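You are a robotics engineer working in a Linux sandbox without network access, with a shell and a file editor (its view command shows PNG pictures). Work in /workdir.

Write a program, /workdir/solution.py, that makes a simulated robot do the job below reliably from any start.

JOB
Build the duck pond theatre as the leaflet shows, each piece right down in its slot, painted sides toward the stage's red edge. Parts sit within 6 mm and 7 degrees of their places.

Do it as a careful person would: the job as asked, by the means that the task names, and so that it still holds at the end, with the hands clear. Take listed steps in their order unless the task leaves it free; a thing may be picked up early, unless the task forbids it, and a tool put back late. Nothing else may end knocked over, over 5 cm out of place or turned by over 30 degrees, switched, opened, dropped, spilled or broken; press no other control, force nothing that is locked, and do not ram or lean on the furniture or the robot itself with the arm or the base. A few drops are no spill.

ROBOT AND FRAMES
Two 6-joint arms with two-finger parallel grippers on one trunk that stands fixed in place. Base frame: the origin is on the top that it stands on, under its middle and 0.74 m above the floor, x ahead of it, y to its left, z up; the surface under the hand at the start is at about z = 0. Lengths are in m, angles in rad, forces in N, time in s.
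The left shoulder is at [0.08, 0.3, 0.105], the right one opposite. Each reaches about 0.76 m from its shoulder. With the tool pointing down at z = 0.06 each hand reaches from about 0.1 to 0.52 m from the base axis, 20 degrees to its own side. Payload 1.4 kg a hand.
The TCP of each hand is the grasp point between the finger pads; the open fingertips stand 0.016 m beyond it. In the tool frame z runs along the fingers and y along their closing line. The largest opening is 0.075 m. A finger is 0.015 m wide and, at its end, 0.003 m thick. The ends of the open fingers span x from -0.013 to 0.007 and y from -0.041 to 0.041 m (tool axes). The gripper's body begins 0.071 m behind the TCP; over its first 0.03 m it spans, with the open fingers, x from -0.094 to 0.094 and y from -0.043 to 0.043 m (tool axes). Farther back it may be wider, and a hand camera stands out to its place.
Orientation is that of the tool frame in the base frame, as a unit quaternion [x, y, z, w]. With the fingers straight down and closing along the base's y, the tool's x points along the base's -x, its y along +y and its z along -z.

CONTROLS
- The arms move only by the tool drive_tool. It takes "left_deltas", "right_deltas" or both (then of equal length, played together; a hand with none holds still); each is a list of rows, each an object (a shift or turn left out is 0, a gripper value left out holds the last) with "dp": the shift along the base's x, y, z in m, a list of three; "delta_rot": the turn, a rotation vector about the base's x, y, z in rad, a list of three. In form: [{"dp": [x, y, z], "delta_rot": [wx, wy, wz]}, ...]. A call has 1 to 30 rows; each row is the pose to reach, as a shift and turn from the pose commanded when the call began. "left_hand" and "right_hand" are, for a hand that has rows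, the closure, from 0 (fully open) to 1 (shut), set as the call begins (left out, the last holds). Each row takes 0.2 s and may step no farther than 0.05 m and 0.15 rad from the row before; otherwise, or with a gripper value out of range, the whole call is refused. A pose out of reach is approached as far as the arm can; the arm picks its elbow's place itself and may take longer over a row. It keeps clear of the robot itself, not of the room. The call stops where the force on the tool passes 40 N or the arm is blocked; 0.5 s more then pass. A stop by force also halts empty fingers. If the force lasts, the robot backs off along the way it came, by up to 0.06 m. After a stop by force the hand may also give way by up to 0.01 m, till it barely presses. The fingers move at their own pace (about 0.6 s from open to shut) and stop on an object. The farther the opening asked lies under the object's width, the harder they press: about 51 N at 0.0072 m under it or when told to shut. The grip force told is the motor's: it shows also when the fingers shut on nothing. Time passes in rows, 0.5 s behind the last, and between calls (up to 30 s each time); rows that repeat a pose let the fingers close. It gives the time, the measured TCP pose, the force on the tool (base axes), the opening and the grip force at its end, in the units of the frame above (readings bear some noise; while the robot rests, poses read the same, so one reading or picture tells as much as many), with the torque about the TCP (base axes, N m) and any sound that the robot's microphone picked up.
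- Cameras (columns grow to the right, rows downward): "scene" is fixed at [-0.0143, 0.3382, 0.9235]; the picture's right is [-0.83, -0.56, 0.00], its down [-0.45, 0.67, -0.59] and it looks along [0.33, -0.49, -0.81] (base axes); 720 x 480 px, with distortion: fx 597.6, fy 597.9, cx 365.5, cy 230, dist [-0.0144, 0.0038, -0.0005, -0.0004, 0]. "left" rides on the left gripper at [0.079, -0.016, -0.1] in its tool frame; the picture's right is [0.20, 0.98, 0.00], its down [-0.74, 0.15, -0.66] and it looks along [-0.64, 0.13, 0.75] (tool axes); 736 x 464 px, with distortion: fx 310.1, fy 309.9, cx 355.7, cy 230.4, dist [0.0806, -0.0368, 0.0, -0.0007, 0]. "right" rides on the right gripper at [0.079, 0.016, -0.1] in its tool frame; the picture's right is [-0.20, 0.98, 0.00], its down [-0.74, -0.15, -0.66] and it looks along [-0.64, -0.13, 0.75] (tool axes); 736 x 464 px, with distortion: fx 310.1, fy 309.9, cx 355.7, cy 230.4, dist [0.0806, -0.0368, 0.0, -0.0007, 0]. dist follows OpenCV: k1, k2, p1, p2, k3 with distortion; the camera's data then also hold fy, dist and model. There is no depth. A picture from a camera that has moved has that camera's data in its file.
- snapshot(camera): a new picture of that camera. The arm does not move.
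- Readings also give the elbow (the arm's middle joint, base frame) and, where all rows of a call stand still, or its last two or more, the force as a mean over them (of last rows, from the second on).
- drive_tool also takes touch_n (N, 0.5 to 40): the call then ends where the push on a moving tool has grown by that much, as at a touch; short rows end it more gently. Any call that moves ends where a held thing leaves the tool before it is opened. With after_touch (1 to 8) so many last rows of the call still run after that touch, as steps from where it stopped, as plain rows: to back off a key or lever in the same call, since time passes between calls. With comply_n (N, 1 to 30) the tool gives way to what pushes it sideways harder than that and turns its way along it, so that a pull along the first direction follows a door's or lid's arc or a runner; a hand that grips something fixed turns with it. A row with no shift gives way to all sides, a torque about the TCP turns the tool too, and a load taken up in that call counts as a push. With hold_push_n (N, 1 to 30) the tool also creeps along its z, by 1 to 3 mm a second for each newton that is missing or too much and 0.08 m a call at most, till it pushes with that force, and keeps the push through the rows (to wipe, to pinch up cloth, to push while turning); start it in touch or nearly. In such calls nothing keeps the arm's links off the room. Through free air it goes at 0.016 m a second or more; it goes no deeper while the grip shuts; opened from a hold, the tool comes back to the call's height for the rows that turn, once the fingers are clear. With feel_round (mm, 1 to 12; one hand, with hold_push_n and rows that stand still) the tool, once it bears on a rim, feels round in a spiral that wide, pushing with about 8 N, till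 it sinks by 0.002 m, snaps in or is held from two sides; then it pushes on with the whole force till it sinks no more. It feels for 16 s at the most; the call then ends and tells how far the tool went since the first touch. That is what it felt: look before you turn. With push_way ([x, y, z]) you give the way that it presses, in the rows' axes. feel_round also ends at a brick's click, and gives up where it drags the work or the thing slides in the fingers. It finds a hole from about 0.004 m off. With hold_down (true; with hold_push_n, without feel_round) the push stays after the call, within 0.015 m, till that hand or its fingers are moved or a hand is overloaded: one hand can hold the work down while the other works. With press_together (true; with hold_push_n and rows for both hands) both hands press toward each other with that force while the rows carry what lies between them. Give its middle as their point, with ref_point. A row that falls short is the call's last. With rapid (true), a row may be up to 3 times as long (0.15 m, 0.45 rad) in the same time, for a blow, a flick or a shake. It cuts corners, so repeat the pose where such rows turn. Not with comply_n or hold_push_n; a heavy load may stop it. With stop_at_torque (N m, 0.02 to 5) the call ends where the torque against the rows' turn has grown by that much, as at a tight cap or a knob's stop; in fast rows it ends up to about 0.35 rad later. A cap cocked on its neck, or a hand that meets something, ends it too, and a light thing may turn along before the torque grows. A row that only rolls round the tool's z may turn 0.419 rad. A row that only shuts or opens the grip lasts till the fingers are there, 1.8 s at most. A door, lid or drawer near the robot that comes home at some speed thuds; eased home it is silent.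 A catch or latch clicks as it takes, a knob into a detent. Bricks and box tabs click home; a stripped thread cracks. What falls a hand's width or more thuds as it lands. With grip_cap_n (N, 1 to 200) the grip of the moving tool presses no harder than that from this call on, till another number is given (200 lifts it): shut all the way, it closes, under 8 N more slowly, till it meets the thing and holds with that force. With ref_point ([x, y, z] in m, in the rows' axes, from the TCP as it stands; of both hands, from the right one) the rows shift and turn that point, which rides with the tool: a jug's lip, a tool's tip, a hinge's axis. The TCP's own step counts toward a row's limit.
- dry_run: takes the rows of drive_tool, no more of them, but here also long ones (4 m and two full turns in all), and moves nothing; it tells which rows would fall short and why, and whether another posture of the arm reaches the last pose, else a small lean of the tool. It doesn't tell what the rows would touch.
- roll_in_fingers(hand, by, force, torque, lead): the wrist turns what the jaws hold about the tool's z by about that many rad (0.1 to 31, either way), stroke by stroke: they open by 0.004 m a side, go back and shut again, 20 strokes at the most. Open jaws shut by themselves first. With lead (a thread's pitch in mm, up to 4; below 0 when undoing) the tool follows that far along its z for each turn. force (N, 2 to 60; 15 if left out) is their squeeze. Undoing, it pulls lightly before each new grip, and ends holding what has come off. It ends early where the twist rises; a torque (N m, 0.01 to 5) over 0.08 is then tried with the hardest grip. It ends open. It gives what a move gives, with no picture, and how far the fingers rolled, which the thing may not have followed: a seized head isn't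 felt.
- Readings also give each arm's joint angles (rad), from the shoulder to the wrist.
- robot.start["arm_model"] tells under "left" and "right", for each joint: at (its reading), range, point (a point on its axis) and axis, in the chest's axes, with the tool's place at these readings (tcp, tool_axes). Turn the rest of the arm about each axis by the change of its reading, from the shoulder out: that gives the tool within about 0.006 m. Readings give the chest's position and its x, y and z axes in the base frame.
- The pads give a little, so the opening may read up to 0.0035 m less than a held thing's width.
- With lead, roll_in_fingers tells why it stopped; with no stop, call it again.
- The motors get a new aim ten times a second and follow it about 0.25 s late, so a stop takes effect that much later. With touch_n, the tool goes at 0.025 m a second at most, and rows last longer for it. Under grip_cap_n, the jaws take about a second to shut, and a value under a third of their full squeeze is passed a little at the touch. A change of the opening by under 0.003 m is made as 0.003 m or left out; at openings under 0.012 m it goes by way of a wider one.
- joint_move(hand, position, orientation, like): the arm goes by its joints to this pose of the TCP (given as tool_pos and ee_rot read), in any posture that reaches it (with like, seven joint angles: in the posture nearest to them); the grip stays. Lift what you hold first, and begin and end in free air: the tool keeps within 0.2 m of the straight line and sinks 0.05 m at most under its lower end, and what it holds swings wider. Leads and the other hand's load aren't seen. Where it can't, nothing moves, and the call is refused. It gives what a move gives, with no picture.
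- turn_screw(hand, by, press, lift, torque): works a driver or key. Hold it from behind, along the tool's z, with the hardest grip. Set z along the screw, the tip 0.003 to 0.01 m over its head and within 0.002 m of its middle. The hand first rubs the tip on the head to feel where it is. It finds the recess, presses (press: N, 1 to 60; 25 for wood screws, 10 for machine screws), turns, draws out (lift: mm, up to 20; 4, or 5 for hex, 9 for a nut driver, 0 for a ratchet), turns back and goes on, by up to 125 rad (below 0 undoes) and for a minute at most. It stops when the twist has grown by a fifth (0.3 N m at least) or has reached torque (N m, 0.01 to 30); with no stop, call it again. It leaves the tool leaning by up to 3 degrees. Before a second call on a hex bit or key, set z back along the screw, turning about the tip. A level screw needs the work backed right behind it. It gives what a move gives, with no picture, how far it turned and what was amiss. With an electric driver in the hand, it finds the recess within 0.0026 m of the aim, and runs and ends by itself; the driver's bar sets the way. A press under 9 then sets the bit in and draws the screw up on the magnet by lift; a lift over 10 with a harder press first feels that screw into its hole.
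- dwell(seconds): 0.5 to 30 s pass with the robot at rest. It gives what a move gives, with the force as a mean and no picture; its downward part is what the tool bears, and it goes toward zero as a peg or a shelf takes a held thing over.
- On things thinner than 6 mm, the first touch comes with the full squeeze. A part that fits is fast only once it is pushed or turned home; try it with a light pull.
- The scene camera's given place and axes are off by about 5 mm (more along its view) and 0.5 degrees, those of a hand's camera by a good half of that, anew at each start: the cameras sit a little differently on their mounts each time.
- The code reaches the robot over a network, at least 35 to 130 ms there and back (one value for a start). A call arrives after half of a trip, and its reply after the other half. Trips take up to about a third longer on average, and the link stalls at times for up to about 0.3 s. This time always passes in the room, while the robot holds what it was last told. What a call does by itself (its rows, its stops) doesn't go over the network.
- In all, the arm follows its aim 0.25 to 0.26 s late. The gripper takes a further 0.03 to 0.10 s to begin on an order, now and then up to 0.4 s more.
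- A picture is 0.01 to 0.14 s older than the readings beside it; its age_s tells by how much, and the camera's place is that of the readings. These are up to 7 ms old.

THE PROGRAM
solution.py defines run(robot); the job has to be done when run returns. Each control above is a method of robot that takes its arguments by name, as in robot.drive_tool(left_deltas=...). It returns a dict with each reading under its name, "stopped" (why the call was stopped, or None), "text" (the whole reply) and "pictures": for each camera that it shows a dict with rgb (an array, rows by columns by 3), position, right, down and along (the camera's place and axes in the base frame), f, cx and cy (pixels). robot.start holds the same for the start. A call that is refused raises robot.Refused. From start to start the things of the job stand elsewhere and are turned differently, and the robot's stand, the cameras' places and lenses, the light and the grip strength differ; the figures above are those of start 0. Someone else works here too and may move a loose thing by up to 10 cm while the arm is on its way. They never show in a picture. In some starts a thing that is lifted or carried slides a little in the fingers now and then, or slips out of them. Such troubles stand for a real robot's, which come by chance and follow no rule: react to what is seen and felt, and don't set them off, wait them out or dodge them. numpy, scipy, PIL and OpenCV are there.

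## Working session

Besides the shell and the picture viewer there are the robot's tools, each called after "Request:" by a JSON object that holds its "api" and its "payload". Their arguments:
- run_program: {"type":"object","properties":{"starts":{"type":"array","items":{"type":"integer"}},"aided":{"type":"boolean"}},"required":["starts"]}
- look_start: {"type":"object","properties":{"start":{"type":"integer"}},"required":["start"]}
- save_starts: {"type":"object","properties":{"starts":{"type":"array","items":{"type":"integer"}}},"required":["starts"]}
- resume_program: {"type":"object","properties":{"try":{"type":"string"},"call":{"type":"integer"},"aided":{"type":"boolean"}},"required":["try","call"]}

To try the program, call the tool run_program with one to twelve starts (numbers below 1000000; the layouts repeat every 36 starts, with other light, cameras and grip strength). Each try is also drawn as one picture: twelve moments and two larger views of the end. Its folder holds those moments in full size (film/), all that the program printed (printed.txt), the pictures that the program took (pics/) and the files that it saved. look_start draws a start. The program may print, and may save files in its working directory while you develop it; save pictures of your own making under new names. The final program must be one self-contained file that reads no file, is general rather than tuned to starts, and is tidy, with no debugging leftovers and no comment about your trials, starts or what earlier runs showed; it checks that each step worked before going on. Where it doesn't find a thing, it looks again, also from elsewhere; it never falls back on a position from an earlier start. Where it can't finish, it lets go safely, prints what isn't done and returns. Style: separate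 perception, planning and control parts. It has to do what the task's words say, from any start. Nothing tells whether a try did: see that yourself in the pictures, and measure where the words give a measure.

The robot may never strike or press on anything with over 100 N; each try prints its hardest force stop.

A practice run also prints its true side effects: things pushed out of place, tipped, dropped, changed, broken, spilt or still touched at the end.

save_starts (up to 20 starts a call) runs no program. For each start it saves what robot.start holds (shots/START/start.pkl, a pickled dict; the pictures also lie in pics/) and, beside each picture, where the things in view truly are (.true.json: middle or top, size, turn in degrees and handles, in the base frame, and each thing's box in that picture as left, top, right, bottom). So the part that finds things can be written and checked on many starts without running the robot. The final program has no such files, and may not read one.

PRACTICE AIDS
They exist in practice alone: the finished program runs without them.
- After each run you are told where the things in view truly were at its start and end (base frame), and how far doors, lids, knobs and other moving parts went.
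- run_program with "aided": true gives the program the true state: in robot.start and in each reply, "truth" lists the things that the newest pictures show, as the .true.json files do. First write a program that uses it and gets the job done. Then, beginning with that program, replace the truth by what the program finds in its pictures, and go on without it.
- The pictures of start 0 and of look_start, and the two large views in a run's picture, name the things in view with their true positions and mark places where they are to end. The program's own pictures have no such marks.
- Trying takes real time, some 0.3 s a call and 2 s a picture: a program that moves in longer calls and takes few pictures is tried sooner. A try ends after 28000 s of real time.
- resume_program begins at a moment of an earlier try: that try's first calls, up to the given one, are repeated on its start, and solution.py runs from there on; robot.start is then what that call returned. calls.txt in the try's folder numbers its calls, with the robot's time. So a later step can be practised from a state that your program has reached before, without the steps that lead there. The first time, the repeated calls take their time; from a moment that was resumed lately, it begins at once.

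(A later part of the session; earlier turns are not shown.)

```bash
cd /workdir; cat dev/fake.py dev/t10.py dev/show.py dev/crop.py dev/ed.py dev/t30.py dev/t32.py; ls runs | tr '\n' ' '; df -h . | tail -1
```

```text
"""kinematic stand-in used only to shake out code errors"""
import rig; from rig import *
class Fake:
    class Refused(Exception): pass
    def __init__(s,n):
        s.start=start(n); s.r=dict(s.start); s.c={h:pose(s.r[h+'_tool_pos'],Rotation.from_quat(s.r[h+'_ee_rot']).as_matrix()) for h in HANDS}; s.w=None; s.rows=0
    def _follow(s,h,tool):
        if not hasattr(s,'q'): s.q={k:CHAINS[k].solve(s.c[k]) for k in HANDS}; s.rng=np.random.default_rng(0)
        c=CHAINS[h].solve(tool)-Arm.BIAS; f=Arm.LEAD+Arm.LEAD_PER_LOAD*np.abs(CHAINS[h].load(c)); d=c-s.q[h]
        s.q[h]=np.where(np.abs(d)>f*1.05,c-np.sign(d)*f*(1+s.rng.normal(0,0.1,6)),s.q[h])
    def _r(s):
        for h in HANDS:
            s._follow(h,s.c[h]); t=CHAINS[h].tool(s.q[h])
            s.r[h+'_tool_pos']=t[:3,3]; s.r[h+'_ee_rot']=Rotation.from_matrix(t[:3,:3]).as_quat(); s.r[h+'_joint angles']=np.insert(s.q[h],2,0)
        return dict(s.r)
    def joint_move(s,hand,position,orientation,like): s.c[hand]=pose(position,Rotation.from_quat(orientation).as_matrix()); return s._r()
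    def drive_tool(s,**kw):
        for h in HANDS:
            if h+'_deltas' in kw:
                R=np.array([[0]*6]+[r['dp']+r['delta_rot'] for r in kw[h+'_deltas']]); s.rows+=len(R)-1
                for a,b in zip(R,R[1:]): assert np.linalg.norm((a-b)[:3])<.05 and np.linalg.norm(turn_vector(turn(a[3:])@turn(b[3:]).T))<.15,(a,b)
                for r in R[1:]: s._follow(h,nudged(s.c[h],r))
                s.c[h]=nudged(s.c[h],R[-1])
            if h+'_hand' in kw: s.r[h+'_finger_gap']=.075*(1-kw[h+'_hand']) or S.get('width',.004)-.0008
        return s._r()
    def snapshot(s,camera): return s.start
if __name__=='__main__':
    lib.Eyes.look=lambda s,c,*a: s.world.update() or dict.fromkeys([s.world.board,s.world.stage,*a],True); lib.Eyes.calibrate_mount=lambda s,h: True
    os.chdir('/tmp'); sys.path.insert(0,'/workdir'); import solution; f=Fake(int(sys.argv[1])); solution.run(f); print('rows',f.rows)
from lib import *
def world_at(x,y):
    s=start(0); w=World(); reads(w.belief,s); w.belief.reset('board',np.zeros((6,6)),pose([x,y,0])); w.update(); return w
def desc(g):
    z=g.tool[:3,2]; p=carry(g.tool,PAD.mean(0))*1000
    return '%s%+d t%+4.0f (%4.0f,%4.0f)'%(g.hand[0],round(g.tool[0,1]),np.degrees(np.arctan2(z[1],-z[2])),p[1],p[2])
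rng=np.random.default_rng(0)
def chain(w,p):
    out=[]; t=time.time()
    for k in range(4):
        if k and can_set_in(w,p): break
        g=choose_grasp(w,p,rng)
        if g is None: out.append('NONE'); break
        out.append(desc(g)); w.belief.reset(p.name,w.IN_SLOT,inverse(g.tool),g.hand); w.belief.gaps[g.hand]=g.width
    return ' > '.join(out)+' %.0fs'%(time.time()-t)
if __name__=='__main__':
  for xy in [(.277,-.16),(.277,-.21),(.327,-.16),(.327,-.11),(.277,-.06)]:
    w=world_at(*xy); print(xy)
    for n,p in w.pieces.items():
        print('   %-9s'%n[:9],chain(w,p),flush=True)
        w.belief.reset(n,w.IN_SLOT,p.part.seat,'stage'); w.update()
import sys,glob,cv2,numpy as np
run,_,st=sys.argv[1].partition('.'); d=sorted(glob.glob('/workdir/runs/%03d_start%s'%(int(run),st or '*')))[0]; cols=int(sys.argv[2]); ims=[]
for n in sys.argv[3:]: ims.append(cv2.resize(cv2.imread(d+'/fits/%04d.jpg'%int(n)),(1472,928)))
while len(ims)%cols: ims.append(ims[0]*0)
im=np.vstack([np.hstack(ims[i:i+cols]) for i in range(0,len(ims),cols)]); f=min(1,1700/im.shape[1])
cv2.imwrite('/workdir/pics/a.png',cv2.resize(im,None,fx=f,fy=f,interpolation=cv2.INTER_AREA))
"""crop.py RUN.START piece N... : raw and overlay, zoomed on a piece"""
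import sys; sys.path.insert(0,'/workdir/dev')
from rig import *
def crops(run,st,name,ns,sc=None):
    d=load(run,st); w=World(); out=[]
    for n in ns:
        v=[x for x in d['views'] if x['n']==n]; v=[x for x in v if name in x['targets']][-1:] or v[-1:]; v=v[0]
        view=View(v['pic']); view.pose=v['pose']; view.camera=v['camera']
        for k,p in w.pieces.items(): p.pose=v['pieces'][k]
        w.stage.pose=v['stage']; p=w.stage if name=='stage' else w.pieces[name]
        scene=[w.board,w.stage,*w.pieces.values()]
        for h in HANDS: scene+=finger_bodies(v['tools'][h],v['gaps'][h])
        e=Edges(view,p,scene,2.0); e.search(3); e.weigh(1.0)
        px=view.project(e.points()); c=(px.min(0)+px.max(0))/2; r=max(np.ptp(px,axis=0).max()/2+8,20); s=420/(2*r)
        M=np.array([[s,0,210-s*c[0]],[0,s,210-s*c[1]]])
        im=np.clip(cv2.warpAffine(view.image,M,(420,420),flags=cv2.INTER_CUBIC),0,255).astype(np.uint8); ov=im.copy()
        for q,k in zip(px@M[:,:2].T+M[:,2],e.misses): cv2.circle(ov,tuple(np.round(q*16).astype(int)),22,(0,0,255) if k<1 else (255,0,0),-1,cv2.LINE_AA,4)
        im,ov=im[::-1,::-1].copy(),ov[::-1,::-1].copy(); cv2.putText(im,'%d %s x%.1f'%(n,v['camera'],s),(5,18),0,0.55,(255,0,255),2)
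        out.append(np.vstack([im,ov]))
    return out
if __name__=='__main__':
    run,_,st=sys.argv[1].partition('.'); save('a',grid(crops(int(run),st or '*',sys.argv[2],map(int,sys.argv[3:])),min(4,len(sys.argv)-3)))
def sub(f,a,b,new):
    f='/workdir/src/'+f; s=open(f).read(); i=s.index(a); j=s.index(b,i+1) if b else len(s); open(f,'w').write(s[:i]+new+s[j:])
def rep(f,a,b):
    f='/workdir/src/'+f; s=open(f).read(); assert s.count(a)==1,(s.count(a),a); open(f,'w').write(s.replace(a,b))
from rig import *
for st in (0,1,2,3,7,8,11):
    d=load(15,st); last=None; out=[]
    for v in d['views']:
        if v['n']!=last and v['carriers'].get('sky')=='stage' and v['n']<135 and 'sky' in v['targets']:
            last=v['n']; s=inverse(v['stage'])@v['pieces']['sky']; u=inverse(v['stage'])@v['pieces']['sun']
            out.append('%d%s:%.0f/%.0f/%.0f'%(v['n'],v['camera'][0],turn_vector(s)[1]*1000,turn_vector(u)[1]*1000,u[2,3]*1000-161))
    print(st,' '.join(out))
from rig import *
def near(run,st,n,hand,names,dz=(0,)):
    d=load(run,st); v=[x for x in d['views'] if x['n']==n][-1]; w=World(); ch=CHAINS[hand]; print('--',run,st,n,hand,(inverse(v['stage'])@v['tools'][hand]).round(3)[:3,2:].T.tolist())
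    for name in names:
        p=w.pieces[name]; out=[]
        for lean in (-.062,0,.062):
            foot=pose((p.part.seat[0,3] if name!='sun' else .082,0,0.029)); P=v['stage']@foot@pose(rotation=about(1,lean))@inverse(foot)@p.part.seat
            c=carry(v['tools'][hand],ch.hand_balls(v['gaps'][hand])); dist=p.shape.distance(carry(inverse(P),c))-ch.hand[:,3]; k=dist.argmin()
            out.append('%.1f %s'%(dist[k]*1000,(ch.hand[k]*1000).round()))
        print('   ',name,out)
print(len(CHAINS['left'].hand))
near(15,1,233,'right',['cherry tree','apple tree'])
near(15,2,242,'right',['cherry tree','apple tree'])
near(15,7,501,'right',['cherry tree','apple tree'])
for st,n in ((1,143),(2,141),(7,368)): near(15,st,n,'right',['sky','sun'])
002_start1 004_start0 005_start0 006_start0 007_start0 008_start0 009_start0 010_start0 011_start0 011_start1 011_start2 012_start0 012_start7 013_start0 013_start1 013_start8 013_start9 014_start1 014_start8 014_start9 015_start0 015_start1 015_start11 015_start2 015_start3 015_start7 015_start8 /dev/vda        252G  5.5G   76G   7% /
```

```bash
cd /workdir; ls runs/015_start1 runs/015_start1/film | head -40; cat runs/015_start1/printed.txt | grep -v " look " | sed -n 1,110p | cut -c1-170
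```

```text
runs/015_start1:
calls.txt
film
film.png
fits
log.pkl
pics
printed.txt
solution.py
state

runs/015_start1/film:
00_0s.png
01_32s.png
02_72s.png
03_128s.png
04_195s.png
05_280s.png
06_390s.png
07_549s.png
08_722s.png
09_908s.png
10_1066s.png
11_1186s.png
== [28] sky t=64 cpu=10
  [28] grasp sky left [ 0.  -0.8 -0.6] [  0.   0. 114.]
  [34] settle [ 0.7  0.7  0.8 -1.4  4.5 -2.1] 1.62>0.89 [  0.    0.  -10.4  16.5   0.   -8.2]
  [35] shut [ 0.8  0.7  0.8 -1.6  3.8 -2.1] 0.0034
  [37] grip [ 1.4 -0.1  0.6 -0.4  4.5 -1.6]
  [42] settle [-0.9  1.2 -4.   7.2 11.1 -0.4] glide
  [45] settle [-3.2  3.1 -4.3 20.9 16.9 -3.1] 3.33>3.76 [  0.    0.  -13.2   0.    0.   -2.3]
  [47] settle [-1.6  1.6 -0.7 15.3 10.7 -4.5] 3.48>2.00 [  0.    0.  -13.7   0.    0.   -2.6]
  [49] settle [-1.1  1.4 -0.2 14.2 10.5 -3.2] 1.78>1.58 [ 0.   0.   0.  -6.3  0.   0. ]
  [51] settle [-1.9  1.7 -0.5 15.3 13.3 -1.4] 1.57>2.31 [ 0.   0.   0.  -6.3  0.   2.2]
  [53] settle [-0.4  0.2  0.2 10.4 10.5 -0.7] 2.36>0.52 [ 0.   0.   0.  -8.4  0.   0. ]
  [54] lined [-0.3  0.4  0.2 10.6 10.7 -0.6] 5 [-0.1  0.1 -1.   1.4  1.2  0. ]
  [55] plunged [-0.1  0.8  9.2 -0.2  0.8  7.5] 0
  [58] sunk [-0.1 -0.1  0.  -0.1 -0.1  0.2] True
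  [62] left [ 0.  -0.  -0.2 -0.1 -0.   0. ] True
== [62] sun t=131 cpu=22
  [62] grasp sun right [ 0.   0.6 -0.8] [ 0.   0.  -0.3]
  [68] settle [-0.9  0.6 -1.  -1.1 -0.9 -2.4] 2.39>1.11 [5.7 5.6 0.  0.  0.  0. ]
  [71] settle [ 0.3 -0.2  0.3  3.   2.7  1.8] 1.38>0.40 [ 0.   0.   0.   0.  -6.2  7.7]
  [72] shut [ 0.1 -0.1  0.4  3.1  3.1  2.2] 0.0099
  [74] grip [ 0.2  0.  -0.5  2.1  3.7  0.7]
  [80] settle [ 0.6 -1.3  1.  -0.8 -3.2 -0.2] glide
  [83] settle [ 0.  -0.5  0.5 -0.4 -1.1 -9.4] 1.28>0.43 [ 2.4  5.6  0.   0.   0.  15.5]
  [84] lined [ -0.   -0.5   0.7   0.   -1.6 -10.4] 1 [ 0.2  0.  -1.  -0.1  3.7 -0. ]
  [85] plunged [-3.1 -0.3 15.3 -3.3 -0.3 15.3] 0
  [87] jolted sun
  [88] settle [  0.5  -0.2   0.1   5.8 -18.7  -7.9] 2.00>0.63 [  2.2 -16.8   0.   -6.5   0.    0. ]
  [90] settle [  0.2  -0.2   0.    8.4 -12.2 -17. ] 0.89>0.46 [ 1.2  0.   0.   0.   0.  11.8]
  [91] lined [  0.2  -0.1   0.    8.4 -12.4 -17. ] 2 [ 0.2  0.  -1.  -0.1  3.6 -0. ]
  [92] plunged [-0.7 -0.2 12.6 -1.  -0.2 12.4] 0
  [93] pushed [ 0.4 -0.1 10.8  0.4 -0.1 10.7]
  [95] lined [ 0.7  0.2 -2.   4.1  5.   1.1] 0 [ 0.2  0.  -1.  -0.1  3.6 -0. ]
  [96] plunged [-0.7  1.   6.8 -0.7  1.   6.6] 0
  [97] pushed [-0.7  0.8  5.3 -0.7  0.8  5.2]
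  [98] settle [-0.2 -0.3  1.7  1.2 12.8  1.4] 5.37>1.13 [  0.  -34.5   0.   -3.    5.4  -8.5]
  [101] settle [-0.6 -0.3 -0.9 -4.8 16.4  2.8] 1.28>0.84 [1.4 6.7 0.  4.4 0.  0. ]
  [102] jolted sun
  [103] settle [ 0.2 -0.4  1.   3.4  3.3 14.5] 0.98>0.64 [  3.8  -2.3   0.    0.    0.  -10. ]
  [105] settle [-0.1  0.1  1.1  2.8  9.3  8. ] 0.80>0.28 [ 1.6  0.   0.   0.   0.  10.1]
  [106] lined [-0.1 -0.   1.   2.7  9.5  7.5] 3 [ 0.2  0.  -1.  -0.1  3.6 -0. ]
  [107] plunged [-0.1  0.3  2.8 -0.   0.3  2.7] 1
  [110] sunk [-0.6  0.9  0.4 -0.5  0.9  0.6] True
  [114] left [ 0.2  1.  -0.   0.1  1.  -0. ] True
== [114] hill t=240 cpu=41
  [114] grasp hill right [ 0.  0. -1.] [ 0.  33.  69.6]
  [121] settle [ 0.4  0.7  0.4 -0.7  2.1  1.3] 1.46>0.57 [-1.1 -6.5  0.   2.8  0.   0. ]
  [122] shut [ 0.   0.6  0.5 -1.2  3.5  1. ] 0.003
  [124] grip [ 2.1  0.   4.2  2.1 -7.1 -1.6]
  [131] settle [ 0.2  0.3 -1.4  7.4  6.9 -0.5] glide
  [134] settle [ 0.1  1.  -0.8 -1.1 15.2 -0.9] 1.85>1.03 [-2.8  0.   0.  -5.1  0.   0. ]
  [136] settle [ 0.4  0.7 -0.7 -0.8 14.6 -1.7] 1.27>0.92 [-3.1  0.   0.   2.9  0.   0. ]
  [138] settle [-0.   0.5 -0.5 -1.2 15.8 -1.7] 0.92>0.55 [-1.7  0.   0.   2.4  0.   0. ]
  [139] lined [-0.3  0.5 -0.5 -1.6 16.4 -1.5] 3 [-0.2 -0.2 -1.  -2.3  2.8 -0. ]
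  [140] plunged [-0.5  0.2  6.8 -0.7  0.2  7.5] 0
  [143] sunk [-0.3 -0.1  0.6 -0.2 -0.1  0.8] True
  [147] left [-0.1 -0.2  0.1 -0.1 -0.2  0. ] True
== [147] apple tree t=317 cpu=56
  [147] grasp apple tree left [ 0.  -0.3 -0.9] [ 0.  0. 64.]
  [156] shut [ 0.4  0.1  0.8 -2.6 -4.3  2.6] 0.0036
  [158] grip [ 0.6 -0.3 -0.4  3.3 -5.1  0.4]
  [163] settle [-0.1 -0.7 -3.3  6.7 -0.7 -1.1] glide
  [166] settle [ -0.6   0.2  -0.   16.3  -2.2 -11.6] 1.15>0.74 [  0.   -6.9   0.    0.    0.  -10. ]
  [167] lined [ -0.    0.2   0.3  15.3  -3.3 -10.7] 1 [-0.1  0.1 -1.   1.9  1.2  0. ]
  [168] plunged [-0.1  0.3  9.  -0.4  0.3  8.4] 0
  [171] sunk [-0.3 -0.1  0.2 -0.3 -0.1  0.1] True
  [175] left [-0.2 -0.2  0.2 -0.1 -0.2  0.2] True
== [175] cherry tree t=381 cpu=67
  [175] grasp cherry tree right [ 0.   0.3 -0.9] [  0.  -10.5  91.5]
  [182] settle [-0.6 -0.1 -0.2 -3.7 -3.4  5.7] 2.37>0.64 [  0.    0.  -10.5   0.    2.2 -11.3]
  [185] settle [ 1.   0.1  0.6  2.4 -2.4  2.6] 1.89>1.08 [  0.   0. -14.   8.   0.   0.]
  [186] shut [ 0.6  0.1  0.5  2.  -1.   4. ] 0.0032
  [188] grip [ 1.5 -0.   0.2  0.3  1.8 -1.2]
  [195] settle [-0.3  0.5 -0.6 -3.1  0.5  3. ] glide
  [198] settle [ 0.1 -0.3  0.3 -5.7 22.1 -0.9] 2.43>0.47 [-0.9  0.   0.  -6.6  0.   0. ]
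  [199] lined [-0.1 -0.1  0.2 -5.7 22.   1.3] 1 [-0.3 -0.1 -1.  -0.7  4.3 -0. ]
  [200] plunged [-0.3 -0.1  6.3 -0.3 -0.1  6.6] 0
  [203] sunk [ 0.3 -0.4  0.3  0.2 -0.4  0.3] True
  [207] jolted cherry tree
  [207] left [-0.1 -0.4  0.1 -0.  -0.4  0.1] True
== [207] long wave t=455 cpu=78
  [207] grasp long wave right [ 0.   0.3 -0.9] [ 0.  0. 18.]
  [215] shut [ 0.1 -0.8 -0.4  0.5  3.8 -3. ] 0.0033
  [217] grip [-0.8  0.   0.3 -0.6  3.7 -1.6]
  [224] settle [-0.1 -0.2  1.   1.3 -0.4 -0.2] glide
  [227] settle [  0.8  -0.4   0.7 -12.3  16.4   1.6] 2.42>0.84 [ 1.7  9.2  0.  -9.4  0.   0. ]
  [228] lined [  0.2  -0.4   0.5 -12.5  18.    1.9] 1 [-0.3 -0.2 -1.  -2.1  3.7 -0. ]
  [229] plunged [-0.2  0.2  9.8 -0.   0.2 10.6] 0
  [230] pushed [0.3 0.1 8.2 0.4 0.1 8.1]
  [233] sunk [0.3 0.6 7.4 0.3 0.6 7. ] True
  [237] left [-0.2  0.4  0.5 -0.1  0.4  0.5] True
== [237] mother duck t=526 cpu=92
  [237] grasp mother duck left [ 0.  -0.2 -1. ] [ 0.   2.1 18.7]
  [245] shut [-0.1 -0.2  0.5 -2.7  1.9  2.3] 0.0034
  [247] grip [ 1.6 -0.  -0.5 -0.9  3.6 -1.1]
  [253] settle [-0.3 -1.  -2.6  4.1  4.   1. ] glide
  [256] settle [-0.8 -0.2 -2.  14.4 10.1  7.2] 0.93>0.95 [ 0.  -6.1  0.   0.   3.9  6.4]
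  [257] jolted mother duck
  [258] settle [-0.3  1.3 -1.9 23.4  6.   7.3] 1.12>1.04 [ 0.   0.  -3.5  0.   3.5  0. ]
  [260] settle [-0.1 -0.6  0.4 12.8  7.3  7.7] 1.14>0.54 [ 0.   0.  -5.5  0.  -2.2  0. ]
  [261] lined [-0.1 -0.6  0.6 11.6  7.2  7.7] 3 [-0.1  0.1 -1.   2.1  0.9  0. ]
  [262] plunged [-0.1  0.1  8.2  0.2  0.1  7.5] 0
  [265] sunk [-0.3 -0.5  0.4 -0.4 -0.5  0.5] True
  [269] left [-0.1 -0.6  0.4 -0.3 -0.6  0.6] True
== [269] first duckling t=600 cpu=106
  [269] grasp first duckling left [ 0.  -0.3 -0.9] [ 0.   1.2 16.3]
  [277] shut [ 0.4  0.2  0.9 -2.2 -3.7  2.6] 0.0035
  [279] grip [ 0.8 -0.1  0.4  3.9 -1.1 -0.5]
  [284] settle [-0.9 -0.6 -3.6  0.4  3.7 -3.3] glide
  [287] settle [ 0.1  0.5  0.6  9.8 -2.   0.8] 1.97>0.54 [ 0.  -4.9 -3.   0.   8.2  0. ]
  [288] lined [ 0.1  0.5  1.   9.  -1.7  0.9] 1 [-0.   0.1 -1.   1.9  0.8  0. ]
```

```bash
cd /workdir/dev; time timeout 560 python t10.py
```

```text
(0.277, -0.16)
   sky       l+1 t -50 (   0, 114) 2s
   sun       r-1 t +40 (   0,  -0) 1s
   hill      r-1 t  +0 (  44,  76) 3s
   apple tre l+1 t -20 (   0,  64) 2s
   cherry tr l+1 t -40 (  16,  91) 2s
   long wave r-1 t -10 (   0,  18) > l+1 t+110 ( -33,  15) > r-1 t +40 (  33,  24) 29s
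   mother du l+1 t -10 (   2,  19) 3s
   first duc l+1 t -20 (   1,  16) 2s
   second du r-1 t +10 (   1,  16) 2s
   left reed r-1 t -10 (  -0,  14) 2s
   right ree r+1 t  +0 (  -0,  14) 2s
   short wav r-1 t +10 (   9,  15) 2s
   left pill r-1 t  +0 (   0,  85) 3s
   right pil r+1 t +20 (  -6,  21) 3s
   arch      l+1 t -50 (   0,  20) 5s
(0.277, -0.21)
   sky       l+1 t -60 (   0, 125) 2s
   sun       r-1 t  +0 (   0,  -3) 1s
   hill      r-1 t -20 (  99,  19) 3s
   apple tre l+1 t -30 (   0,  64) 2s
   cherry tr r-1 t +20 (   0,  91) 2s
   long wave r+1 t -20 (   0,  18) > l+1 t+170 ( -55,   9) > r-1 t +40 (  33,  24) 70s
   mother du r-1 t +20 (   2,  19) 3s
   first duc r-1 t  +0 (  -2,  13) 2s
   second du r-1 t  +0 (  -2,  13) 2s
   left reed r-1 t -20 (   3,  14) 2s
   right ree r+1 t  +0 (  -0,  14) 1s
   short wav r-1 t  +0 (  -9,  15) 1s
   left pill r-1 t -20 (   6,  21) 3s
   right pil r+1 t -10 (   9,  75) 2s
   arch      l+1 t -50 (  11,  20) 4s
(0.327, -0.16)
   sky       l+1 t -60 (   0, 125) 1s
   sun       r-1 t +40 (   0,  -0) 1s
   hill      r-1 t -10 ( -55,  32) > l+1 t -50 (  88,  57) 9s
   apple tre l+1 t -30 (   0,  64) 2s
   cherry tr l+1 t -40 (  26,  73) 2s
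   long wave r+1 t +10 (   0,  15) > l+1 t+100 ( -44,  12) > r-1 t +40 (  33,  24) 75s
   mother du l+1 t -20 (   2,  19) 3s
   first duc l+1 t -30 (   1,  16) 2s
   second du r-1 t +10 (   1,  16) 2s
   left reed r-1 t -10 (  -0,  14) 2s
   right ree r+1 t  +0 (  -0,  14) 2s
   short wav r-1 t +10 ( -18,  15) 1s
   left pill r-1 t +10 (  -9,  75) 3s
   right pil r-1 t -20 (   6,  43) 3s
   arch      r-1 t +40 (   0,  20) 4s
(0.327, -0.11)
   sky       r-1 t +70 (   0, 125) 1s
   sun       r-1 t +40 (   0,  -0) 1s
   hill      r-1 t -10 ( -44,  32) > l+1 t -50 (  88,  57) 8s
   apple tre l+1 t -20 (   0,  64) 2s
   cherry tr l+1 t -40 (  16,  91) 2s
   long wave r-1 t +30 (  11,  24) 6s
   mother du l+1 t -10 (   2,  19) 2s
   first duc l+1 t -20 (   1,  16) 2s
   second du r-1 t +10 (   1,  16) 2s
   left reed r-1 t  +0 (  -0,  14) 2s
   right ree r-1 t -10 (  -0,  14) 2s
   short wav l+1 t -10 (  -9,  15) 1s
   left pill r-1 t +10 (  -9,  75) 3s
   right pil r+1 t +20 (  -6,  21) 3s
   arch      r-1 t +30 (   0,  20) 5s
(0.277, -0.06)
   sky       r-1 t +70 (   0, 125) 2s
   sun       r-1 t +40 (   0,  -0) 1s
   hill      r-1 t +10 (  33,  76) 3s
   apple tre l+1 t -10 (   0,  64) 2s
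   cherry tr l+1 t -30 (   0,  73) 2s
   long wave r-1 t +40 (  33,  24) 3s
   mother du l+1 t  +0 (   2,  14) 3s
   first duc l+1 t -10 (   1,  16) 2s
   second du r-1 t +10 (   1,  16) 2s
   left reed r-1 t  +0 (  -0,  14) 2s
   right ree r-1 t  +0 (  -0,  14) 2s
   short wav l+1 t  +0 (   9,  15) 1s
   left pill l+1 t -50 (   0,  85) 2s
   right pil r+1 t +30 (   0,  21) 3s
   arch      r-1 t +20 (   0,  16) 5s
real	5m51.114s
user	5m36.447s
sys	0m10.017s
```

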